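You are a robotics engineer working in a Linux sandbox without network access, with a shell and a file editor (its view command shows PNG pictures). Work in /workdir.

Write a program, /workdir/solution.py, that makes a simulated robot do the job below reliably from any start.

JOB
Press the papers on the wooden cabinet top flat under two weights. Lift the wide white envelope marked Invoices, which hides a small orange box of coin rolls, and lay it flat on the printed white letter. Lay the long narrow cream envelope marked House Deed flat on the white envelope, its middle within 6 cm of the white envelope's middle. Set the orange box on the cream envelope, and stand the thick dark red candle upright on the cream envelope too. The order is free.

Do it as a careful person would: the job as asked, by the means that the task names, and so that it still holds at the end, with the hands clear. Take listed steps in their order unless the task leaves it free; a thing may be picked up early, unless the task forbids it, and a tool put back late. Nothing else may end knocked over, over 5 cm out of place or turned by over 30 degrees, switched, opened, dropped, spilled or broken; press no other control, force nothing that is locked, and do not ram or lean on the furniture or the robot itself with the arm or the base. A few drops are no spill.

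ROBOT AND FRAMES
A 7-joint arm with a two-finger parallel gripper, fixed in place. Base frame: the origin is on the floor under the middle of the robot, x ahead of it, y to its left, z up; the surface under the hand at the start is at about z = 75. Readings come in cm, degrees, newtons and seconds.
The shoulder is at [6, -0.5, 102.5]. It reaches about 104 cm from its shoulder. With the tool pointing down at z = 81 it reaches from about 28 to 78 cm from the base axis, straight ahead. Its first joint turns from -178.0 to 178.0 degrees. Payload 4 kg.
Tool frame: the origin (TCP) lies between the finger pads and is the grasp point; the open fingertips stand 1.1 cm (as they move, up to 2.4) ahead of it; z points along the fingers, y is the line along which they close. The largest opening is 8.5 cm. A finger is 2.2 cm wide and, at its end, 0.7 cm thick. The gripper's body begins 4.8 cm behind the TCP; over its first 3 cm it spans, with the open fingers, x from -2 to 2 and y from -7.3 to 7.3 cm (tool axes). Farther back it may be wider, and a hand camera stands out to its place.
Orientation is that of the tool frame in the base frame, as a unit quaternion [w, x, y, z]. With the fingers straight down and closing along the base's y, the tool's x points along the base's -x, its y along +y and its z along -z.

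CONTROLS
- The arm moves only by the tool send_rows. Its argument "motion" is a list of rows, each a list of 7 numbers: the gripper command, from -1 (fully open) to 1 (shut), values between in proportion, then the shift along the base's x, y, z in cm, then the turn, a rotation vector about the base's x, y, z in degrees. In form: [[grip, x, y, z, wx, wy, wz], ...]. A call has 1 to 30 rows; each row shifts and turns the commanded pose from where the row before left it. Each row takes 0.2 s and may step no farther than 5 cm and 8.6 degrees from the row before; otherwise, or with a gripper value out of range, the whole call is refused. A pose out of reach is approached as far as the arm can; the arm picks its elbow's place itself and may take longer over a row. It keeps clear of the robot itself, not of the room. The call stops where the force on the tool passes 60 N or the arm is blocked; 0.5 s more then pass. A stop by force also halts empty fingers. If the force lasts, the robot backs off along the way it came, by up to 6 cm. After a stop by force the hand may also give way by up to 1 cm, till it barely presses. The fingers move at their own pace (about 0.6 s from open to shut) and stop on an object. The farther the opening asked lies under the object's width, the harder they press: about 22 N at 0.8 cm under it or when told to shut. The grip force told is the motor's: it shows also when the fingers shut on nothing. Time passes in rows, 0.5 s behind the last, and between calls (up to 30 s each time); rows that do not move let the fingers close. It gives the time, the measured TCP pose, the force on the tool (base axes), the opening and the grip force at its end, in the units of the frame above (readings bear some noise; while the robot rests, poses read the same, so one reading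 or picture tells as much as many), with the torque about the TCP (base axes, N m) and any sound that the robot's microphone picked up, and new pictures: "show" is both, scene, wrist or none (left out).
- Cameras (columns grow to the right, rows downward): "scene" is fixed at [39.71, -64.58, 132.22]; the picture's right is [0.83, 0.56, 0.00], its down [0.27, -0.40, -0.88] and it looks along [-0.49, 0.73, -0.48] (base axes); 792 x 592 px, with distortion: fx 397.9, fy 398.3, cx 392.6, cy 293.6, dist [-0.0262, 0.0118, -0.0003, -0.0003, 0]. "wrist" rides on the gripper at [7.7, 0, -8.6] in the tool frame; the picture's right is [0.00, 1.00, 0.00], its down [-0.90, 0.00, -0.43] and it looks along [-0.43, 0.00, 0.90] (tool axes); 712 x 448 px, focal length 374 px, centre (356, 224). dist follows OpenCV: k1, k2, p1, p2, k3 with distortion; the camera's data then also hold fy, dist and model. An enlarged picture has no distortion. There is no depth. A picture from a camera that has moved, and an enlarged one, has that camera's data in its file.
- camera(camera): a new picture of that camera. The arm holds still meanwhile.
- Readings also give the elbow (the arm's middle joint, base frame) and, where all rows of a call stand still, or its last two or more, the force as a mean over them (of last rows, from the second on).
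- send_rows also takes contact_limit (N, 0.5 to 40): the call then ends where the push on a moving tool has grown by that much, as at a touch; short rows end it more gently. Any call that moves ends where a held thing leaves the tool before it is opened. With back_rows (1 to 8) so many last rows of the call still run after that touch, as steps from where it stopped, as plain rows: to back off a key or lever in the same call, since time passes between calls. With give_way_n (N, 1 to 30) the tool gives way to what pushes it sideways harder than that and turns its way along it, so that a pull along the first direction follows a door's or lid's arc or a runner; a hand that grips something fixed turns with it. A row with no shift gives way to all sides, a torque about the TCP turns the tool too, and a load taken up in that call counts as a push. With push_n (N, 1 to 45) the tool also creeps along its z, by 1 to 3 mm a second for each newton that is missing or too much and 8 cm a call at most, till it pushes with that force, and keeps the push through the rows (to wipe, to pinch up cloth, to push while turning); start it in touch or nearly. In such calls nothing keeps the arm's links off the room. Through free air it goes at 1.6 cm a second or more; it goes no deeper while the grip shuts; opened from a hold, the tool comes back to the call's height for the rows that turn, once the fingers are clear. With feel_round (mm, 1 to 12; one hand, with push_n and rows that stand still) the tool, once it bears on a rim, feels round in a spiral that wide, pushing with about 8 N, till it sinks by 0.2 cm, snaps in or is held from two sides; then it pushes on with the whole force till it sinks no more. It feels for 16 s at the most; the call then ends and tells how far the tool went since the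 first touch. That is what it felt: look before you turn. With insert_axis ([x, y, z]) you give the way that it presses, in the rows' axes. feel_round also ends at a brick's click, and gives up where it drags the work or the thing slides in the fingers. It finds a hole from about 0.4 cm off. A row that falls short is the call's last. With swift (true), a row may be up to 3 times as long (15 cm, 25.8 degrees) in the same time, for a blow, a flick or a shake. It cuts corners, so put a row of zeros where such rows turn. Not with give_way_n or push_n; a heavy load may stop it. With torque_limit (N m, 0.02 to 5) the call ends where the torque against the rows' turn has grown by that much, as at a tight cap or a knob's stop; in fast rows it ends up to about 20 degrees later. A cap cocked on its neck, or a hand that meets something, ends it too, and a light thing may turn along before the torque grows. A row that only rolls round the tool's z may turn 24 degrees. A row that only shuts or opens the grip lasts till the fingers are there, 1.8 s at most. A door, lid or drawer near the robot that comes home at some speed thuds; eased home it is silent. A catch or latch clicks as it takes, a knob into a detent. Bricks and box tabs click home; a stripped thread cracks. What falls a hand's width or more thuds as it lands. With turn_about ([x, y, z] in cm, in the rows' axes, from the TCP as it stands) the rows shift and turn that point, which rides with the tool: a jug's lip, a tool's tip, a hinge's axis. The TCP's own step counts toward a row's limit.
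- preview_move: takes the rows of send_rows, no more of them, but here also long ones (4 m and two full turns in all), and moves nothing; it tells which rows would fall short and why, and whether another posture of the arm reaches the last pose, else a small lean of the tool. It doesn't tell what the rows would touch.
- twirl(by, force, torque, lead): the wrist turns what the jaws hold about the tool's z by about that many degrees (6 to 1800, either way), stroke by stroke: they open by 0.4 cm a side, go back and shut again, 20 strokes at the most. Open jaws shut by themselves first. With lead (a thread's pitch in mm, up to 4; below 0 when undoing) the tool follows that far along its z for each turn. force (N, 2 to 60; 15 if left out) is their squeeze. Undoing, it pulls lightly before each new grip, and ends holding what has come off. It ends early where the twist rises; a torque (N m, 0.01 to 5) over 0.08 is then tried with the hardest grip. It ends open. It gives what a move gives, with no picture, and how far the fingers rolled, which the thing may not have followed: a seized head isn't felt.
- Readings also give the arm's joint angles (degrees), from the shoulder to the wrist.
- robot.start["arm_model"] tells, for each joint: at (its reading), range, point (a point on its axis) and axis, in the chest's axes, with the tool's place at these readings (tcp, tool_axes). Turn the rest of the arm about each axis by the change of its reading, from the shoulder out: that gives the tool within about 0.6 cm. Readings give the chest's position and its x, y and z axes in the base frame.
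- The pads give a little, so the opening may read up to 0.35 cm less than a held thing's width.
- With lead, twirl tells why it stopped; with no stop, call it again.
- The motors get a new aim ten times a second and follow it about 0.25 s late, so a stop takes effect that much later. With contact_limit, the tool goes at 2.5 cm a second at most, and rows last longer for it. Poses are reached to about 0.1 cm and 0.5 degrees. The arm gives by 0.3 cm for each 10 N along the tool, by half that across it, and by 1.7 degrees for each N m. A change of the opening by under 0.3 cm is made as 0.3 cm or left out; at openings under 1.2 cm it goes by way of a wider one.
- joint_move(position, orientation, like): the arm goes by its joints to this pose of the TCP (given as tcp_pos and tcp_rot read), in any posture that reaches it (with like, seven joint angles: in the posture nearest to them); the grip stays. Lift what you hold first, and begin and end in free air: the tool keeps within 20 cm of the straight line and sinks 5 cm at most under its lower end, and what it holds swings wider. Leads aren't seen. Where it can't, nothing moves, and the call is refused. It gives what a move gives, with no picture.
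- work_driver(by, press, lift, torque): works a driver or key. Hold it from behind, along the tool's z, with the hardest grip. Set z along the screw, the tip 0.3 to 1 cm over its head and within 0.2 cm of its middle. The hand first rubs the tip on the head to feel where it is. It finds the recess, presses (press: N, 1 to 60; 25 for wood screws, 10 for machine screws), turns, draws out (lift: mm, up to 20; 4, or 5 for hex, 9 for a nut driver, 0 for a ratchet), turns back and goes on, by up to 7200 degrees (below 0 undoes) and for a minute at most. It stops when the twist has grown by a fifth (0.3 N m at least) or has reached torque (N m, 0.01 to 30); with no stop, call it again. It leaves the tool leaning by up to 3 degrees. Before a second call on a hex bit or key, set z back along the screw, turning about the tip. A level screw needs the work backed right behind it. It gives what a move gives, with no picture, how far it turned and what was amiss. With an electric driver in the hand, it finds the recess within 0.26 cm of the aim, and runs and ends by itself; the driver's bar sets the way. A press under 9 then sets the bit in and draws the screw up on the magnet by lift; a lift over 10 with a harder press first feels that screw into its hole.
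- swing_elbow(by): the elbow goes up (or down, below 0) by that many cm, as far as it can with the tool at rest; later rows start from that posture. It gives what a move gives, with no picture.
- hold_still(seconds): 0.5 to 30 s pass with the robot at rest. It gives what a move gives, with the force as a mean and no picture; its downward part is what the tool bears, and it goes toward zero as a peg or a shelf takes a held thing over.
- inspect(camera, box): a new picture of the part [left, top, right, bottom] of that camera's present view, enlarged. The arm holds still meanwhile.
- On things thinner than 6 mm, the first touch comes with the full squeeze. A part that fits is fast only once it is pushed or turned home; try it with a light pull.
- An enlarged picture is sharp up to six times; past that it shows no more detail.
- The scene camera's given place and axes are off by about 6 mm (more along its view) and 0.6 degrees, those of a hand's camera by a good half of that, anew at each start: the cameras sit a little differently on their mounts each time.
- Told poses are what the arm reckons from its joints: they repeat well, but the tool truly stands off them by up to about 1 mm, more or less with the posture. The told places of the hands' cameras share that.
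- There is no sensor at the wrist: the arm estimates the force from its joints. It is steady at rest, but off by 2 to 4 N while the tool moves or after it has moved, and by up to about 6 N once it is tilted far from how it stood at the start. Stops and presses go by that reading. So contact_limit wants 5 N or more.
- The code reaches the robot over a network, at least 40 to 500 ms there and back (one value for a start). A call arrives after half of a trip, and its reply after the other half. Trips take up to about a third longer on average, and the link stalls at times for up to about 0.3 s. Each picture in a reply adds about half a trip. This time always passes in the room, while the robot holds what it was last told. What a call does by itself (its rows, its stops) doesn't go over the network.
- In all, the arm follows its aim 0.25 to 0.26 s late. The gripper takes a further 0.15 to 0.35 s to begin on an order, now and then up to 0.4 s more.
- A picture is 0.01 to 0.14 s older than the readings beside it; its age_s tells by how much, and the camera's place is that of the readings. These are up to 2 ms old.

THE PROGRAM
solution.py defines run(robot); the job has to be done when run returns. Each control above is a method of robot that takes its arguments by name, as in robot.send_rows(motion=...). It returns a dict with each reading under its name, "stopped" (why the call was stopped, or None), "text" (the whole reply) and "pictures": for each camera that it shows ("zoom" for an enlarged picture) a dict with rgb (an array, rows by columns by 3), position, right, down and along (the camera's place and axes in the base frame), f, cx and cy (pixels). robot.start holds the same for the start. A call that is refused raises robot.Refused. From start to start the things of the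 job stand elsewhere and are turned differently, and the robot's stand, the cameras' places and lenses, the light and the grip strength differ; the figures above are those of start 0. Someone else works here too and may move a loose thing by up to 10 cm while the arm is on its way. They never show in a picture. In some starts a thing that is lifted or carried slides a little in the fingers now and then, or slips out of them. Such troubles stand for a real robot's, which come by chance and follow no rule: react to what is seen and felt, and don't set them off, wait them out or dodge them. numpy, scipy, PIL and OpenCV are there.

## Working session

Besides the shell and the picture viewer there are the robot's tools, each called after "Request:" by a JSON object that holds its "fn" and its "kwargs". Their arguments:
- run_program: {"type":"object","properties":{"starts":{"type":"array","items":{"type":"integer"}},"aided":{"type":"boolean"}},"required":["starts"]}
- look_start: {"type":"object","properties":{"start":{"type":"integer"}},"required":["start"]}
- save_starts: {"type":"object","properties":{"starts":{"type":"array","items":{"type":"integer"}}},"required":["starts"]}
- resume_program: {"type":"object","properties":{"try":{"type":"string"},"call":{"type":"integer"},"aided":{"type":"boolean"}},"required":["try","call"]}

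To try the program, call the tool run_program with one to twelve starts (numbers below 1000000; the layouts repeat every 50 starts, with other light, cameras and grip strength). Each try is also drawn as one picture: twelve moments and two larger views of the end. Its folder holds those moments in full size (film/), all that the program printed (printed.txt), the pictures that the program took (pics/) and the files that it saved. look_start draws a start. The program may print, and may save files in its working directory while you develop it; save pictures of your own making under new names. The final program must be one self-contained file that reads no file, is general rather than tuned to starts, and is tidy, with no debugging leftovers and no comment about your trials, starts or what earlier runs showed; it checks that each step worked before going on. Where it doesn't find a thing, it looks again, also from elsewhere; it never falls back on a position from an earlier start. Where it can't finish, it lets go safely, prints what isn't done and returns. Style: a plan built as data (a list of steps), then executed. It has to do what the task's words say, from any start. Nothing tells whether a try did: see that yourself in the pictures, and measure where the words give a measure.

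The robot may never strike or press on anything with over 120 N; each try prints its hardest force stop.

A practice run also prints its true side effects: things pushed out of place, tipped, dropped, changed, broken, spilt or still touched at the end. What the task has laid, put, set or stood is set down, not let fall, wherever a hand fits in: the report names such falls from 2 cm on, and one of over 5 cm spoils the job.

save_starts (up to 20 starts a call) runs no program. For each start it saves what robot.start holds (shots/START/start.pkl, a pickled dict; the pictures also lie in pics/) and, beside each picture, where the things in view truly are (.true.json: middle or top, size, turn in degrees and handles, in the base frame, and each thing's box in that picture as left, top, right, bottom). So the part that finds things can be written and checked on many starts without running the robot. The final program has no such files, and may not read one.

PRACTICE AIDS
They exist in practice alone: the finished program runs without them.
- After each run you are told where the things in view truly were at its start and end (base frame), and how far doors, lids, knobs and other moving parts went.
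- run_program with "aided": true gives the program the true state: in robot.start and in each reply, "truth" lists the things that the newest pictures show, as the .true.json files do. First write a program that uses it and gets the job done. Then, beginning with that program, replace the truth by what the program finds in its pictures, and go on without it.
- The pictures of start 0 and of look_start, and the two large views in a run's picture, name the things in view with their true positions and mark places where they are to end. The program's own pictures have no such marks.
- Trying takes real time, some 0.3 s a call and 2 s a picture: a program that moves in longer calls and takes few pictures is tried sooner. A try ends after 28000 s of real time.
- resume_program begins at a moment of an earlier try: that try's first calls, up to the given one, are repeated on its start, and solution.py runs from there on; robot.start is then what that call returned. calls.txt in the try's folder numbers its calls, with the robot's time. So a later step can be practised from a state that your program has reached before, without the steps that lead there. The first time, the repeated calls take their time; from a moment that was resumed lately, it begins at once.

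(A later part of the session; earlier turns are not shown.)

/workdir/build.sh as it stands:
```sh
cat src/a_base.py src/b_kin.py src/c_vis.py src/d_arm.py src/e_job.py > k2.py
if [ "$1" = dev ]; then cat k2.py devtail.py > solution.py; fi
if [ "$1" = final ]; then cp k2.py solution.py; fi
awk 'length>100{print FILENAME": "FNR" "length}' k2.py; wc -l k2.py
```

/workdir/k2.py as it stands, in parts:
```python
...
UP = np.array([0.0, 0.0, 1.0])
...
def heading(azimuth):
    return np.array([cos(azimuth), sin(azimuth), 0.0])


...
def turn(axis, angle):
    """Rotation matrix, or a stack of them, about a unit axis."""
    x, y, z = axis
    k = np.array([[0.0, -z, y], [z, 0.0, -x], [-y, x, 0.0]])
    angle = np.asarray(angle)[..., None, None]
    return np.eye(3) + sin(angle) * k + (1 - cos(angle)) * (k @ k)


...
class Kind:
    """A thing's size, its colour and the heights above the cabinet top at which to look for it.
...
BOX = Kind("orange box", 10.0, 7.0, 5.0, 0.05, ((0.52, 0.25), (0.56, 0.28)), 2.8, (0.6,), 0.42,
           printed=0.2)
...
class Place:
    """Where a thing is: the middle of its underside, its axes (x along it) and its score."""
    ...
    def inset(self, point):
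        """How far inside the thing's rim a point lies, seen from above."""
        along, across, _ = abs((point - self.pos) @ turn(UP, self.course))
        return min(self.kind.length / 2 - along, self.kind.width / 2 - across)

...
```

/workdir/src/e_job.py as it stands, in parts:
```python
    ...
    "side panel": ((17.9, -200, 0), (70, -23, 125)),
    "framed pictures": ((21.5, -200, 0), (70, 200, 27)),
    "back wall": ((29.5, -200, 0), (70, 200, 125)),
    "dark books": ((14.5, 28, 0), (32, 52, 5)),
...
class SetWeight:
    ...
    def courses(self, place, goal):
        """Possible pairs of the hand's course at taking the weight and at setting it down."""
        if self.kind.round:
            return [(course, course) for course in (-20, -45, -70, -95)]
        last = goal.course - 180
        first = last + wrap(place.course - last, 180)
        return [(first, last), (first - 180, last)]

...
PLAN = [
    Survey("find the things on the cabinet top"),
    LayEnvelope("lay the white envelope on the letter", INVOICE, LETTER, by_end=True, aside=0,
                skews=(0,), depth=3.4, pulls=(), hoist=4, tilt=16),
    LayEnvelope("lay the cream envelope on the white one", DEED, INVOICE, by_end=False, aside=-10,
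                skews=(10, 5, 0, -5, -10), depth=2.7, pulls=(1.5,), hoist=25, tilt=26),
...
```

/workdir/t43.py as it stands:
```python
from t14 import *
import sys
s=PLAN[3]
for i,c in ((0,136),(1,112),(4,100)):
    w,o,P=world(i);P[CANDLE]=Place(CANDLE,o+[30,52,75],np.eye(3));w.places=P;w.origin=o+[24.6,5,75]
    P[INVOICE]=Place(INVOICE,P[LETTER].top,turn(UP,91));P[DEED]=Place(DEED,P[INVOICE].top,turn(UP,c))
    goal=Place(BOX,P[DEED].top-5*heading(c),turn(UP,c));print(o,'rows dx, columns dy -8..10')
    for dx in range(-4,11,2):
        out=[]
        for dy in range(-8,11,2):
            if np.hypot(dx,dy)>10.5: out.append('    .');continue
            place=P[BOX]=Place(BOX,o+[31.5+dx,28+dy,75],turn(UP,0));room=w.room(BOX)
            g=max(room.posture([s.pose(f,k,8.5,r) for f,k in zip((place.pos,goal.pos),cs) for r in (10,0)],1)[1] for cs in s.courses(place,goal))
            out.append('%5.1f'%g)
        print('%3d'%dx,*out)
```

View /workdir/start0/pics/000_scene.png

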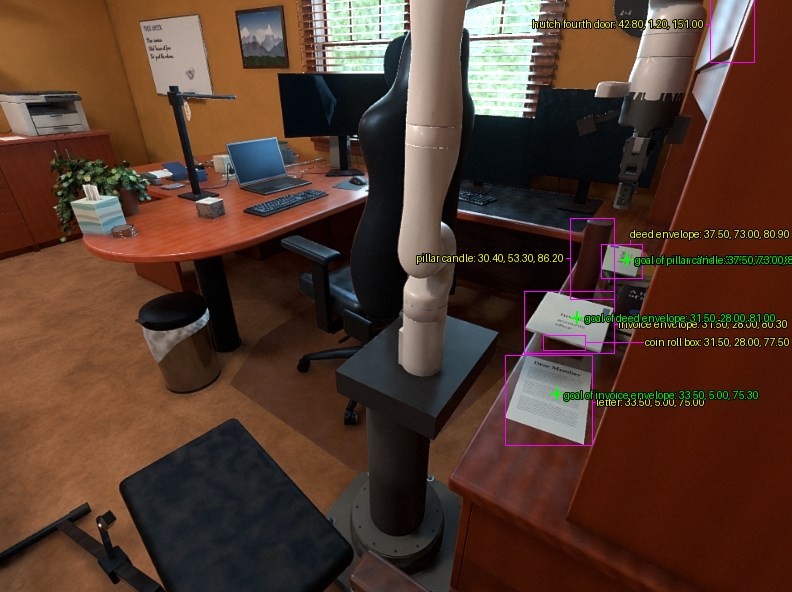

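```bash
cd /workdir && python3 - <<'E'
p='src/e_job.py';s=open(p).read()
s=s.replace('''    "framed pictures": ((21.5, -200, 0), (70, 200, 27)),
''','''    "lake photo": ((21.5, -200, 0), (70, 10, 27)),
    "small photo": ((24, 26, 0), (70, 200, 27)),
    "award plaque": ((21.5, 36, 0), (70, 200, 27)),
''')
open(p,'w').write(s)
E
sh build.sh dev; python3 t43.py | awk 'NR<=9' | tail -4; cat > t44.py <<'E'
# does the carried box brush the books or the candle on its straight way?
from t14 import *
s=PLAN[3];rng=np.random.default_rng(0);books=Place(Kind('b',23,15,5,0,0,0,0,0),np.array([47.1,45,75]),turn(UP,87));n=hit=0;worst=[]
edge=np.array([(x,y,0) for x in np.linspace(-5,5,11) for y in np.linspace(-3.5,3.5,8)])
for _ in range(3000):
    p=np.array([31.5,28,75])+rng.uniform(5,10)*heading(rng.uniform(0,360));c=rng.uniform(100,145)
    if p[0]<29.6 or max(books.inset(q) for q in p+edge)>-.3 or p[1]<20: continue
    place=Place(BOX,p,np.eye(3));goal=Place(BOX,np.array([33.5,5,76.3])-5*heading(c),turn(UP,c));f,l=s.courses(place,goal)[0];n+=1
    m=max(books.inset(q) for t in np.linspace(0,.4,9) for q in p+t*(goal.pos-p)+edge@turn(UP,f+t*(l-f)).T)
    if m>0: hit+=1;worst.append(m)
print(n,hit,np.percentile(worst,[50,100]) if worst else '')
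E
python3 t44.py
```

```text
1137 k2.py
  4   3.5   3.5   3.5   3.5   3.5   3.5   3.5   3.5   3.5     .
  6   3.5   3.5   3.5   3.5   3.5   3.5   3.5   3.5   3.5     .
  8     .   2.1   2.5   2.1   2.1   2.1   2.1   2.2     .     .
 10     .     .     .   0.7   0.7   0.6     .     .     .     .
1150 12 [0.2 0.4]
```

```bash
cd /workdir; ls; cat build.sh; wc -l src/*.py
```

```text
__pycache__
aided_old.py
build.sh
collect.py
dev.py
devtail.py
ds.py
ev.py
ev2.py
exp1.py
fits.pkl
geo.py
inject.py
k1.py
k2.py
kin.py
m1.py
mont.py
mounts.pkl
o0.txt
o1.txt
pics
plan0.py
rep.py
runs
shots
solution.py
src
src_021
src_old
start0
stats.pkl
t1.py
t10.py
t11.py
t12.py
t13.py
t14.py
t15.py
t16.py
t2.py
t20.py
t21.py
t22.py
t23.py
t24.py
t2h.py
t3.py
t30.py
t31.py
t32.py
t33.py
t34.py
t35.py
t36.py
t37.py
t38.py
t39.py
t4.py
t40.py
t41.py
t42.py
t43.py
t44.py
t5.py
t6.py
t7.py
t8.py
t9.py
tab.py
v
cat src/a_base.py src/b_kin.py src/c_vis.py src/d_arm.py src/e_job.py > k2.py
if [ "$1" = dev ]; then cat k2.py devtail.py > solution.py; fi
if [ "$1" = final ]; then cp k2.py solution.py; fi
awk 'length>100{print FILENAME": "FNR" "length}' k2.py; wc -l k2.py
   71 src/a_base.py
  201 src/b_kin.py
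  346 src/c_vis.py
   82 src/d_arm.py
  437 src/e_job.py
 1137 total
```

```bash
cd /workdir; cat src/a_base.py src/b_kin.py
```

```text
"""Stack two envelopes on the letter and weigh them down with the coin box and the candle.

Lengths are in cm and angles in degrees, in the robot's base frame unless noted.
"""
from dataclasses import dataclass, replace
from itertools import product, takewhile

import cv2
import numpy as np
from scipy.spatial.transform import Rotation

TOP = 75.0
UP = np.array([0.0, 0.0, 1.0])


class Trouble(Exception):
    """Something did not go as it should; the step has to start over from a new look."""


# ---------------------------------------------------------------- geometry

def sin(angle):
    return np.sin(np.radians(angle))


def cos(angle):
    return np.cos(np.radians(angle))


def norm(vectors):
    return np.linalg.norm(vectors, axis=-1)


def unit(vectors):
    return vectors / norm(vectors)[..., None]


def wrap(angle, period=360):
    return (angle + period / 2) % period - period / 2


def heading(azimuth):
    return np.array([cos(azimuth), sin(azimuth), 0.0])


def bearing(vector):
    return np.degrees(np.arctan2(vector[1], vector[0]))


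def turn(axis, angle):
    """Rotation matrix, or a stack of them, about a unit axis."""
    x, y, z = axis
    k = np.array([[0.0, -z, y], [z, 0.0, -x], [-y, x, 0.0]])
    angle = np.asarray(angle)[..., None, None]
    return np.eye(3) + sin(angle) * k + (1 - cos(angle)) * (k @ k)


def aim(azimuth, dip):
    """Tool axes with the fingers one above the other, pointing along azimuth and down by dip."""
    return turn(UP, azimuth) @ turn((0, 1, 0), dip) @ np.array([[0, 0, 1], [1, 0, 0], [0, 1, 0]])


def downward(course):
    """Tool axes with the fingers straight down and the camera looking along course."""
    return aim(course + 90, 90)


def lattice(xs, ys, z):
    return np.stack(np.meshgrid(xs, ys, [z], indexing="ij"), -1)[:, :, 0]


# ---------------------------------------------------------------- arm model and path planning

JOINT_POINTS = np.array([[6, 0, 89.64], [6, -0.54, 102.48], [6, -1.175, 123.515],
                         [6, -0.54, 144.555], [6, 0.1, 165.4], [6, 0.115, 175.995],
                         [6, 0.135, 192.74], [6, 0.135, 206.945]])
JOINT_AXES = np.array([[0, 0, 1], [0, 1, 0], [0, 0, -1], [0, 1, 0], [0, 0, -1], [0, 1, 0],
                       [0, 0, -1.0]])
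JOINT_LOW = np.array([-175, -126, -175, 22, -175, -117, -175])
JOINT_HIGH = np.array([175, 126, 175, 145, 175, 117, 175])
JOINT_SWEEP = np.array([0.6, 0.6, 0.42, 0.42, 0.24, 0.24, 0.15])
UPPER_ARM, FOREARM, WRIST_TO_TCP = 42.08, 31.44, 30.95
FULL_OPENING = 8.5
CAMERA_PLACE = np.array([7.7, 0.0, -8.6])
HAND_BALLS = np.array([(0, 0, -25, 4.5), (0, 0, -20, 4.2), (0, 0, -15, 4.2), (0, 0, -10.5, 4.1),
                       (6, 2.5, -16, 2.5), (6, -2.5, -16, 2.5), (8, 0, -10, 2.4),
                       (-4.3, 0, -10.4, 2.4)])
OWN_BLOCKS = [((-10, -12.5, 0), (15.3, 22.5, 74)), ((-10, 13, 147), (3.5, 23, 161))]
OWN_POSTS = [((-7, 18), 3.2, 160)]
OWN_BASE = ((6, 0), 6.5, 108)
SWIVELS = np.arange(-90.0, 91.0, 10.0)
ROOMY = 2.5


def tip_reach(opening):
    """How far the fingertips stand ahead of the TCP."""
    return np.sqrt(5.75 ** 2 - (opening / 2 - 0.57) ** 2) - 3.3


def finger_balls(opening):
    h = opening / 2
    shape = [(4.3 + 0.15 * h, -6.3 - 0.45 * h, 2.0), (1.4 + h, -2.8 - 0.25 * h, 2.0),
             (0.4 + h, 1.2 - 0.25 * h, 1.3)]
    return np.array([(0, side * y, z, radius) for side in (1, -1) for y, z, radius in shape])


def gaze(eye, target, course):
    """Waypoint that puts the camera at eye, with target in the picture above the open fingers."""
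    sight = unit(target - eye)
    across = unit(heading(course + 90) - sight * (heading(course + 90) @ sight))
    ahead = turn(across, 14) @ sight
    rot = np.c_[np.cross(across, ahead), across, ahead]
    return eye - rot @ CAMERA_PLACE, rot, FULL_OPENING


def forward(joints):
    """Joint points (the TCP last), joint axes and tool axes for each row of joint angles."""
    rot = np.broadcast_to(np.eye(3), (len(joints), 3, 3))
    points, axes = [np.broadcast_to(JOINT_POINTS[0], (len(joints), 3))], []
    for i, axis in enumerate(JOINT_AXES):
        axes.append(rot @ axis)
        rot = rot @ turn(axis, joints[:, i])
        points.append(points[-1] + rot @ (JOINT_POINTS[i + 1] - JOINT_POINTS[i]))
    return np.stack(points, 1), np.stack(axes, 1), rot * [-1, -1, 1]


def inverse(pos, rot, swivels, wrist):
    """Joint angles for one tool pose, a row for each elbow swivel, and how far each row misses.

    wrist is +1 or -1, the side to which the wrist bends.
    """
    reach = pos - WRIST_TO_TCP * rot[:, 2] - JOINT_POINTS[1]
    along = unit(reach)
    above = unit(UP - along * along[2])
    k = (UPPER_ARM ** 2 + reach @ reach - FOREARM ** 2) / (2 * UPPER_ARM * norm(reach))
    k = np.clip(k, -1, 1)
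    around = np.outer(cos(swivels), above) + np.outer(sin(swivels), np.cross(along, above))
    upper = k * along + np.sqrt(1 - k * k) * around
    joints = np.zeros((len(swivels), 7))
    frame = np.broadcast_to(np.eye(3), (len(swivels), 3, 3))
    for i, link, bend in ((0, upper, 1), (2, reach - UPPER_ARM * upper, 1), (4, rot[:, 2], wrist)):
        x, y, z = (link[..., None] * frame).sum(1).T
        joints[:, i] = JOINT_AXES[i, 2] * bearing((bend * x, bend * y))
        joints[:, i + 1] = bend * bearing((z, np.hypot(x, y)))
        frame = frame @ turn(JOINT_AXES[i], joints[:, i]) @ turn((0, 1, 0), joints[:, i + 1])
    joints[:, 6] = -bearing((-rot[:, 0] @ frame).T)
    for remaining in (2, 1, 0):
        points, axes, reached = forward(joints)
        miss = np.c_[pos - points[:, 7], 15 * np.cross(reached, rot[None], axis=1).sum(2)]
        if remaining:
            jac = np.concatenate([np.cross(axes, points[:, 7:] - points[:, :7]), 30 * axes], 2)
            step = jac @ np.linalg.solve(jac.mT @ jac + np.eye(6), miss[..., None])
            joints += np.degrees(step[..., 0])
    twisted = abs(wrap(joints[:, 2])) > 90
    joints[twisted] = joints[twisted] * [1, -1, 1, 1, 1, 1, 1] + [180, 0, 180, 0, 0, 0, 0]
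    return wrap(joints), norm(miss)


def signed_distance(excess):
    return norm(np.maximum(excess, 0)) + np.minimum(excess.max(-1), 0)


def block_distance(points, low, high):
    return signed_distance(np.maximum(np.array(low) - points, points - np.array(high)))


def post_distance(points, centre, radius, top):
    return signed_distance(np.stack([norm(points[..., :2] - centre) - radius,
                                     points[..., 2] - top], -1))


@dataclass
class Room:
    """What the arm keeps clear of: blocks (low, high) and upright posts (centre, radius, top)."""
    blocks: list
    posts: list

    def distance(self, points):
        return np.min([block_distance(points, *block) for block in OWN_BLOCKS + self.blocks]
                      + [post_distance(points, *post) for post in OWN_POSTS + self.posts], 0)

    def gaps(self, joints, tool_balls):
        """Gaps to the room, to the robot itself and to the joint stops, a row for each posture."""
        points, axes, rot = forward(joints)
        shoulder, elbow, wrist = points[:, 1], points[:, 3], points[:, 5]
        arm = ([shoulder + t * (elbow - shoulder) for t in (0.3, 0.45, 0.6, 0.75)]
               + [elbow + t * axes[:, 3] for t in (-2.5, 2.5)]
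               + [elbow + t * (wrist - elbow) for t in (0.25, 0.45, 0.65, 0.82)]
               + [wrist + t * axes[:, 5] for t in (-2, 2)])
        hand = np.vstack([HAND_BALLS, tool_balls])
        balls = np.concatenate([np.stack(arm, 1), points[:, 7:] + hand[:, :3] @ rot.mT], 1)
        radii = np.r_[[5.5] * 6, [4.8] * 4, [4.2] * 2, hand[:, 3]]
        to_upper_arm = norm(balls[:, 13:, None] - balls[:, None, :4]).min(2) - radii[0]
        to_base = post_distance(balls[:, 4:], *OWN_BASE)
        return np.hstack([self.distance(balls) - radii, to_base - radii[4:],
                          to_upper_arm - radii[13:], joints - JOINT_LOW, JOINT_HIGH - joints])

    def posture(self, waypoints, wrist):
        """The posture at the first waypoint whose elbow suits them all, and the narrowest gap."""
        postures, gaps = [], np.full(len(SWIVELS), np.inf)
        for pos, rot, opening in waypoints:
            joints, miss = inverse(pos, rot, SWIVELS, wrist)
            unfit = (miss > 0.1) | (joints[:, 6] < -30)
            fingers = np.zeros((0, 4)) if postures else finger_balls(opening)
            gaps = np.minimum(gaps, self.gaps(joints, fingers).min(1) - 100 * unfit)
            postures.append(joints)
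        awkward = 0.01 * abs(SWIVELS) + 0.02 * abs(postures[0][:, 2])
        best = (np.minimum(gaps, 4.5) - awkward).argmax()
        return postures[0][best], gaps[best]

    def choose(self, choices, waypoints, wrist):
        """The first choice at whose waypoints the arm has room, else the least cramped one."""
        return max(choices, key=lambda c: min(self.posture(waypoints(c), wrist)[1], ROOMY))


def sweep(a, b):
    """Roughly how far the arm's parts travel between two postures."""
    return norm((a - b) * JOINT_SWEEP)


def plan_route(start, goal, slack, margin, tries=1500):
    """Postures from start to goal, joined by straight joint moves on which slack keeps margin.

    slack gives a row of gaps for each posture; near the ends a gap may be as small as it is there.
    """
    rng = np.random.default_rng()
    at_start, at_goal = slack(np.array([start, goal]))

    def allowed(postures):
        near_ends = np.minimum(at_start + 0.1 * sweep(postures, start)[:, None],
                               at_goal + 0.1 * sweep(postures, goal)[:, None])
        return (slack(postures) >= np.minimum(margin, near_ends - 0.5)).all(1)

    def line(a, b):
        return np.linspace(a, b, int(sweep(a, b) / 1.5) + 2)

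    def grow(tree, wish):
        """Extend the tree towards wish while the way is free; give the branch that ends there."""
        branch = tree[sweep(np.array([b[-1] for b in tree]), wish).argmin()]
        steps = line(branch[-1], wish)[1:]
        steps = list(steps[np.logical_and.accumulate(allowed(steps))])
        tree += [branch + steps[:n] for n in range(len(steps), 0, -4)]
        return branch + steps

    def connect():
        trees = [[[start]], [[goal]]]
        for i in range(tries):
            spread = (12 + i / 40) / np.maximum(JOINT_SWEEP, 0.3)
            wish = start + (goal - start) * rng.random() + rng.normal(size=7) * spread
            branch = grow(trees[i % 2], wish)
            facing = grow(trees[1 - i % 2], branch[-1])
            if sweep(facing[-1], branch[-1]) < 1e-6:
                return np.array(branch + facing[::-1])[::-1 if i % 2 else 1]
        raise Trouble("the arm finds no free way")

    if allowed(line(start, goal)).all():
        return [goal]
    path = connect()
    for _ in range(500):
        i, j = np.sort(rng.choice(len(path), 2, replace=False))
        straighter = np.where(rng.random(7) < rng.uniform(0.2, 1.3),
                              np.linspace(path[i], path[j], j - i + 1), path[i:j + 1])
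        if allowed(straighter).all():
            path[i:j + 1] = straighter
    kept = [0]
    while kept[-1] < len(path) - 1:
        ahead = (j for j in range(len(path) - 1, kept[-1] + 1, -1)
                 if allowed(line(path[kept[-1]], path[j])).all())
        kept.append(next(ahead, kept[-1] + 1))
    return list(path[kept[1:]])
```

```bash
cd /workdir; cat src/c_vis.py
```

```text
# ---------------------------------------------------------------- the things

@dataclass(frozen=True)
class Kind:
    """A thing's size, its colour and the heights above the cabinet top at which to look for it.

    bevel is the radius of its edges. hue holds the middle and spread of log(red/green) and of
    log(green/blue); darkest is the least mean log brightness. Pale print covers at least the share
    printed of its top face. From a score of sure on, it counts as recognised.
    """
    name: str
    length: float
    width: float
    height: float
    bevel: float
    hue: tuple
    darkest: float
    rests: tuple
    sure: float
    printed: float = 0.0
    round: bool = False

    @property
    def flat(self):
        return self.height < 1

    def tone(self, colours):
        """How well log colours suit this thing, from 0 to 1."""
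        red, green, blue = np.moveaxis(colours, -1, 0)
        (a, a_spread), (b, b_spread) = self.hue
        off = ((red - green - a) / a_spread) ** 2 + ((green - blue - b) / b_spread) ** 2
        return np.clip(3 * (colours.mean(-1) - self.darkest), 0, 1) / (1 + off ** 2)

    def footprint(self, inset=0.0):
        """Corners of the underside, anticlockwise, in the thing's own axes."""
        if self.round:
            return np.array([heading(a) for a in range(0, 360, 12)]) * (self.width / 2 - inset)
        signs = np.array([(1, -1, 0), (1, 1, 0), (-1, 1, 0), (-1, -1, 0)])
        return signs * [self.length / 2 - inset, self.width / 2 - inset, 0]

    def underside(self, count):
        """Evenly spread points of the underside, in the thing's own axes."""
        parts = np.linspace(-0.5, 0.5, count)
        return lattice(parts * self.length, parts * self.width, 0).reshape(-1, 3)


PAPER = ((-0.07, 0.35), (0.03, 0.35))
LETTER = Kind("printed letter", 21.6, 14.0, 0.02, 0.0, PAPER, 3.8, (0.0,), 0.55)
INVOICE = Kind("white envelope", 21.5, 16.5, 0.7, 0.25, PAPER, 3.8, (0.0, 2.5, 5.0), 0.55)
DEED = Kind("cream envelope", 24.0, 10.5, 0.6, 0.25, PAPER, 3.8, (0.5, 3.0, 5.5), 0.5)
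BOX = Kind("orange box", 10.0, 7.0, 5.0, 0.05, ((0.52, 0.25), (0.56, 0.28)), 2.8, (0.6,), 0.42,
           printed=0.2)
CANDLE = Kind("red candle", 6.6, 6.6, 22.5, 0.4, ((0.62, 0.45), (0.18, 0.22)), 2.4, (0.6,), 0.45,
              round=True)


@dataclass(frozen=True, eq=False)
class Place:
    """Where a thing is: the middle of its underside, its axes (x along it) and its score."""
    kind: Kind
    pos: np.ndarray
    rot: np.ndarray
    score: float = 0.0

    @property
    def course(self):
        """Bearing of the long side, towards the robot's left."""
        return bearing(self.rot[:, 0]) % 180

    @property
    def tilt(self):
        return np.degrees(np.arccos(min(1.0, self.rot[2, 2])))

    @property
    def top(self):
        return self.pos + self.kind.height * self.rot[:, 2]

    def corners(self):
        return self.pos + self.kind.footprint() @ self.rot.T

    def inset(self, point):
        """How far inside the thing's rim a point lies, seen from above."""
        along, across, _ = abs((point - self.pos) @ turn(UP, self.course))
        return min(self.kind.length / 2 - along, self.kind.width / 2 - across)

    def covers(self, other):
        return (self.kind.width > other.kind.width and self.top[2] > other.top[2]
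                and self.inset(other.pos) > 2)


# ---------------------------------------------------------------- vision

EDGE_STEP = 0.1
FAINT_EDGE = 0.12
NUDGES = [np.zeros(3), *(2 * heading(azimuth) for azimuth in range(0, 360, 60))]


class View:
    """A wrist picture with the camera's place and axes."""

    def __init__(self, picture):
        self.others = []
        self.colours = cv2.GaussianBlur(picture["rgb"] + np.float32(6), (0, 0), 0.6)
        self.eye = np.array(picture["position"], float)
        self.axes = np.array([picture["right"], picture["down"], picture["along"]], float)
        self.focal = picture["f"]
        self.centre = np.array([picture["cx"], picture["cy"]]) - 0.5

    def remount(self, correction):
        """Shift and turn (in radians) the camera along and about its own axes."""
        self.eye = self.eye + correction[:3] @ self.axes
        self.axes = Rotation.from_rotvec(correction[3:] @ self.axes).apply(self.axes)

    def pixels(self, points):
        local = (points - self.eye) @ self.axes.T
        return self.centre + self.focal * local[..., :2] / np.maximum(local[..., 2:], 0.01)

    def shows(self, points, border=6):
        pixels = self.pixels(points)
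        return ((pixels > border) & (pixels < 2 * self.centre - border)).all(-1)

    def shows_well(self, place):
        """Whether a thing is wholly in the picture, not too far away and not off to one side."""
        aside = abs(self.pixels(place.top)[0] / self.centre[0] - 1)
        return (self.shows([*place.corners(), place.top]).all() and aside < 0.6
                and norm(place.top - self.eye) < (55 if place.kind.flat else 45))

    def allow_for(self, others):
        """Note the other things, which may hide the one sought or lend it their edges."""
        self.others = [(other.top[2], outline(other, self.eye)[2]) for other in others]

    def shows_of(self, place, points):
        """Which of a thing's points are in the picture, unhidden and off other things' edges."""
        shown = self.shows(points)
        for top, normals in self.others:
            outside = ((points - self.eye) @ normals.T).max(1)
            shown &= (outside if top > place.top[2] + 0.3 else abs(outside)) > 0.4
        return shown

    def sample(self, points):
        pixels = self.pixels(points).reshape(len(points), -1, 2).clip(-9, 9999).astype(np.float32)
        found = cv2.remap(self.colours, pixels, None, cv2.INTER_LINEAR,
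                          borderMode=cv2.BORDER_REPLICATE)
        return found.reshape(points.shape)


def outline(place, eye):
    """Points on a thing's silhouette as seen from eye, with its direction and outward normal."""
    kind = place.kind
    low = place.pos + (kind.footprint(kind.bevel) + kind.bevel * UP) @ place.rot.T
    high = low + (kind.height - 2 * kind.bevel) * place.rot[:, 2]
    next_low, next_high = np.roll(low, -1, 0), np.roll(high, -1, 0)
    faces_eye = (np.cross(next_low - low, place.rot[:, 2]) * (eye - low)).sum(1) > 0
    edges = []
    for i, facing in enumerate(faces_eye):
        edges.append((low[i], next_low[i]) if facing else (high[i], next_high[i]))
        if facing != faces_eye[i - 1] and not kind.flat:
            edges.append((high[i], low[i]) if facing else (low[i], high[i]))
    points, directions = [], []
    for a, b in edges:
        count = int(norm(b - a) / 0.7) + 1
        points.append(a + np.outer(np.arange(count) + 0.5, b - a) / count)
        directions.append(np.tile(unit(b - a), (count, 1)))
    points, directions = np.vstack(points), np.vstack(directions)
    normals = unit(np.cross(points - eye, directions))
    return points + kind.bevel * normals, directions, normals


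def find_edges(place, view, reach):
    """Search across the expected silhouette for the thing's edge.

    Gives the silhouette points in view, their outward normals, the edge's offset along them and
    its strength from 0 to 1.
    """
    points, directions, normals = outline(place, view.eye)
    shown = view.shows_of(place, points)
    points, directions, normals = points[shown], directions[shown], normals[shown]
    if not shown.any():
        return points, normals, np.zeros(0), np.zeros(0)
    count = round(reach / EDGE_STEP)
    across = np.arange(-count - 4, count + 3) * EDGE_STEP
    patch = (points[:, None, None] + across[:, None, None] * normals[:, None, None]
             + np.linspace(-0.4, 0.4, 7)[:, None] * directions[:, None, None])
    profile = view.sample(patch).mean(2)
    contrast = norm(np.log(profile[:, 5:-1] / profile[:, 3:-3]))
    strength = contrast / (contrast + FAINT_EDGE) * place.kind.tone(np.log(profile[:, 1:-5]))
    change = norm((profile[:, 4:] - profile[:, 2:-2]) / profile.mean(1, keepdims=True))
    before, here, after = change[:, :-2], change[:, 1:-1], change[:, 2:]
    strength *= (here >= before) & (here >= after)
    offsets = across[4:-2] + EDGE_STEP / 2 * (after - before) / np.maximum(
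        2 * here - before - after, 1e-6)
    best = np.arange(len(points)), (strength / (1 + (across[4:-2] / reach) ** 2)).argmax(1)
    return points, normals, offsets[best].clip(-reach, reach), strength[best]


def fit(places, views, freedom=(3, 3, 1, 0.01, 0.01, 20), reach=1.2, mount=None):
    """Move places until their silhouettes lie on the edges in all views, and score them.

    freedom says how far each may be off: x, y, z, and the turns about these. With mount, the
    like for the camera, the views are corrected too. Gives the places and that correction.
    """
    spread = np.tile(np.r_[freedom[:3], np.radians(freedom[3:])], (len(places) + 1, 1))
    spread[-1] = np.r_[mount[:3], np.radians(mount[3:])] if mount else 1e-6
    if mount:
        spread[[place.pos[2] == TOP for place in places] + [False], 2] = 0.02
    moved = np.zeros(spread.shape)
    for search in np.geomspace(reach, 0.3, 6):
        slopes, misses, weights = [], [], []
        for i, place in enumerate(places):
            for view in views:
                points, normals, offsets, strength = find_edges(place, view, search)
                slope = np.zeros((len(points), *spread.shape))
                slope[:, i] = np.c_[normals, np.cross(points - place.pos, normals)]
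                slope[:, -1] = -np.c_[normals @ view.axes.T,
                                      np.cross(points - view.eye, normals) @ view.axes.T]
                slopes.append(slope.reshape(len(points), spread.size))
                misses.append(offsets)
                weights.append(strength ** 2)
        slopes, misses, weights = map(np.concatenate, (slopes, misses, weights))
        step = np.zeros(spread.size)
        for scale in search * np.array([1, 0.5, 0.25, 0.25]):
            trust = weights / (1 + ((misses - slopes @ step) / scale) ** 2) ** 2 / 0.2 ** 2
            step = np.linalg.solve((slopes.T * trust) @ slopes + np.diag(spread.ravel() ** -2),
                                   slopes.T @ (trust * misses) - (moved / spread ** 2).ravel())
        step = step.reshape(spread.shape)
        moved += step
        places = [Place(place.kind, place.pos + s[:3],
                        Rotation.from_rotvec(s[3:]).as_matrix() @ place.rot)
                  for place, s in zip(places, step)]
        for view in views if mount else ():
            view.remount(step[-1])
    return [replace(place, score=agreement(place, views)) for place in places], moved[-1]


def agreement(place, views):
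    """Share of the silhouette that lies on a fitting edge; a mere glimpse counts for little."""
    hits, shown, whole = 0.0, 0, 0
    for view in views:
        _, _, offsets, strength = find_edges(place, view, 0.3)
        hits += (strength / (1 + (offsets / 0.2) ** 4)).sum()
        shown += len(offsets)
        whole = max(whole, len(outline(place, view.eye)[0]))
    return hits / max(shown, 0.7 * whole) * print_found(place, views)


def print_found(place, views):
    """How much of the pale print that it should bear is seen on a thing's top face, up to 1."""
    if not place.kind.printed:
        return 1.0
    face, pale = place.top + 0.9 * place.kind.underside(20) @ place.rot.T, []
    for view in views:
        blue = view.sample(face)[view.shows_of(place, face), 2]
        if len(blue):
            pale.extend(blue > 2 * np.percentile(blue, 30))
    return min(sum(pale) / max(len(pale), 100) / place.kind.printed, 1.0)


def guesses(kind, view, count=5, cell=0.3):
    """Likely places of a thing, from the rim of its top face in a bird's-eye copy of a view."""
    level = TOP + np.mean(kind.rests) + kind.height
    xs, ys = np.arange(8, 80, cell), view.eye[1] + np.arange(-50, 50, cell)
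    grid = lattice(xs, ys, level)
    plan = cv2.GaussianBlur(np.log(view.sample(grid)), (0, 0), 0.7)
    tone = (kind.tone(plan) * view.shows(grid)).astype(np.float32)
    slope_x, slope_y = np.gradient(plan, axis=(0, 1))
    pad = int(kind.length / cell)
    rims = []
    for angle in range(0, 360, 15):
        x, y, _ = heading(angle)
        across, along = norm(x * slope_x + y * slope_y), norm(x * slope_y - y * slope_x)
        change = np.maximum(2 * across - along, 0)
        inside = np.roll(tone, (round(2 * x), round(2 * y)), (0, 1))
        rim = (inside * change / (change + FAINT_EDGE)).astype(np.float32)
        rims.append(np.pad(cv2.dilate(rim, np.ones((2, 2))), pad))
    points, _, normals = outline(Place(kind, -kind.height * UP, np.eye(3)), 1000 * UP)
    points, normals = (part[::len(points) // 25] for part in (points, normals))
    poses = list(product(kind.rests, [0] if kind.round else range(0, 180, 4)))
    scale = {rest: (view.eye[2] - level) / (view.eye[2] - TOP - rest - kind.height)
             for rest in kind.rests}
    best, best_pose = np.zeros(tone.shape, np.float32), np.zeros(tone.shape, int)
    for index, (rest, course) in enumerate(poses):
        cells = np.rint(points @ turn(UP, course).T * scale[rest] / cell).astype(int) + pad
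        facings = np.rint((bearing(normals.T) + course) / 15).astype(int) % len(rims)
        total = sum(rims[k][i:i + len(xs), j:j + len(ys)] for (i, j, _), k in zip(cells, facings))
        best_pose[total > best] = index
        best = np.maximum(best, total)
    found = []
    for _ in range(count):
        i, j = np.unravel_index(best.argmax(), best.shape)
        best[max(i - 4, 0):i + 5, max(j - 4, 0):j + 5] = 0
        rest, course = poses[best_pose[i, j]]
        top = view.eye + (grid[i, j] - view.eye) / scale[rest]
        found.append(Place(kind, top - kind.height * UP, turn(UP, course)))
    return found


def locate(kind, views, known):
    """The place that suits a thing best in these views, given where things were last known."""
    others = [place for place in known.values() if place.kind is not kind]
    for view in views:
        view.allow_for(others)

    def fitted(place, play):
        """Fit a place; a weight stands on what is beneath it, and no thing sinks into a paper."""
        beneath = [other.top[2] for other in others if other.pos[2] < TOP + 2
                   and other.kind.flat and other.kind.width > kind.width
                   and other.inset(place.pos) > 0]
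        if not kind.flat:
            place, play = replace(place, pos=np.r_[place.pos[:2], max([TOP, *beneath])]), 0.1
        (place,), _ = fit([place], views, freedom=(3, 3, play, 0.01, 0.01, 20))
        sunk = max([place.pos[2], *beneath]) - place.pos[2]
        return replace(place, score=place.score / (1 + (sunk / 0.35) ** 4))

    rivals = [fitted(guess, 1) for view in views for guess in guesses(kind, view)]
    if kind in known:
        for shift in NUDGES:
            expected = fitted(replace(known[kind], pos=known[kind].pos + shift), 0.4)
            rivals.append(replace(expected, score=expected.score + 0.04))
    return max(rivals, key=lambda place: place.score)


def front_edge(views, inside):
    """The x at which the cabinet top ends, going from a point on it towards the robot."""
    xs = inside[0] - np.arange(0, 25, 0.1)
    grid = lattice(xs, inside[1] + np.arange(-15, 75), TOP - 0.3)
    colours = np.hstack([np.log(view.sample(grid)) for view in views])
    shown = np.hstack([view.shows(grid) for view in views])
    for x, jumps, valid in zip(xs[2:], norm(colours[4:] - colours[:-4]), shown[2:]):
        if valid.sum() > 30 and np.percentile(jumps[valid], 40) > 0.3:
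            return x
    raise Trouble("the cabinet's front edge is not to be seen")


def grain(view, patch):
    """The fine pattern of light on a lattice of points, as a unit vector."""
    light = np.log(view.sample(patch).mean(-1))
    return unit((cv2.GaussianBlur(light, (0, 0), 1.5) - cv2.GaussianBlur(light, (0, 0), 6)).ravel())


def sinkage(pattern, view, patch, most):
    """How far below a patch its pattern is found again, and how alike it is there, up to 1."""
    depths = np.arange(-0.5, most, 0.1)
    likeness = np.array([pattern @ grain(view, patch - depth * UP) for depth in depths])
    return depths[likeness.argmax()], likeness.max()
```

```bash
cd /workdir; cat src/d_arm.py
```

```text
# ---------------------------------------------------------------- the arm

class Arm:
    """The robot's controls in terms of poses and openings."""

    def __init__(self, robot):
        self.robot = robot
        self.state = robot.start
        self.asked_opening = FULL_OPENING

    def call(self, control, **arguments):
        try:
            reply = getattr(self.robot, control)(**arguments)
        except self.robot.Refused as refusal:
            raise Trouble(str(refusal)) from refusal
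        self.state = {**self.state, **reply}
        return reply

    @property
    def pos(self):
        return np.array(self.state["tcp_pos"])

    @property
    def rot(self):
        return Rotation.from_quat(np.roll(self.state["tcp_rot"], -1)).as_matrix()

    @property
    def joints(self):
        return np.array(self.state["joint angles"], float)

    @property
    def opening(self):
        return self.state["opening"]

    @property
    def holds(self):
        return self.asked_opening == 0 and self.opening > 0.2

    def follow(self, waypoints, step=2.0, turn_step=5.0, rest=1, touch=None):
        """Go straight through (position, axes, opening) waypoints; tell whether it got there."""
        rows, pos, rot, opening = [], self.pos, self.rot, self.asked_opening
        for next_pos, next_rot, next_opening in waypoints:
            twist = Rotation.from_matrix(next_rot @ rot.T).as_rotvec(degrees=True)
            count = int(max(norm(next_pos - pos) / step, norm(twist) / turn_step)) + 1
            for width in np.linspace(opening, next_opening, count + 1)[1:]:
                grip = 1 - 2 * width / FULL_OPENING
                rows.append([grip, *(next_pos - pos) / count, *twist / count])
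            pos, rot, opening = next_pos, next_rot, next_opening
        rows += [[rows[-1][0], 0, 0, 0, 0, 0, 0]] * rest
        self.asked_opening = opening
        options = {"contact_limit": touch} if touch else {}
        for first in range(0, len(rows), 30):
            motion = np.array(rows[first:first + 30], float).tolist()
            if self.call("send_rows", motion=motion, show="none", **options)["stopped"]:
                return False
        return bool(norm(self.pos - pos) < 1.5)

    def move(self, waypoints, **options):
        if not self.follow(waypoints, **options):
            raise Trouble(self.state["stopped"] or "the arm fell short")

    def set_opening(self, opening):
        self.move([(self.pos, self.rot, opening)], rest=3)

    def swing(self, posture, splits=2):
        """Go to a posture on a straight line in joint space, in shorter legs if one is refused."""
        count = int(abs((posture - self.joints) * JOINT_SWEEP).max() / 25) + 1
        for between in np.linspace(self.joints, posture, count + 1)[1:]:
            points, _, rot = forward(between[None])
            quaternion = np.roll(Rotation.from_matrix(rot[0]).as_quat(), 1)
            try:
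                self.call("joint_move", position=points[0, 7].tolist(),
                          orientation=quaternion.tolist(), like=between.tolist())
            except Trouble:
                if not splits:
                    raise
                self.swing((self.joints + between) / 2, splits - 1)
                self.swing(between, splits - 1)
            if self.state["stopped"]:
                raise Trouble(self.state["stopped"])
```

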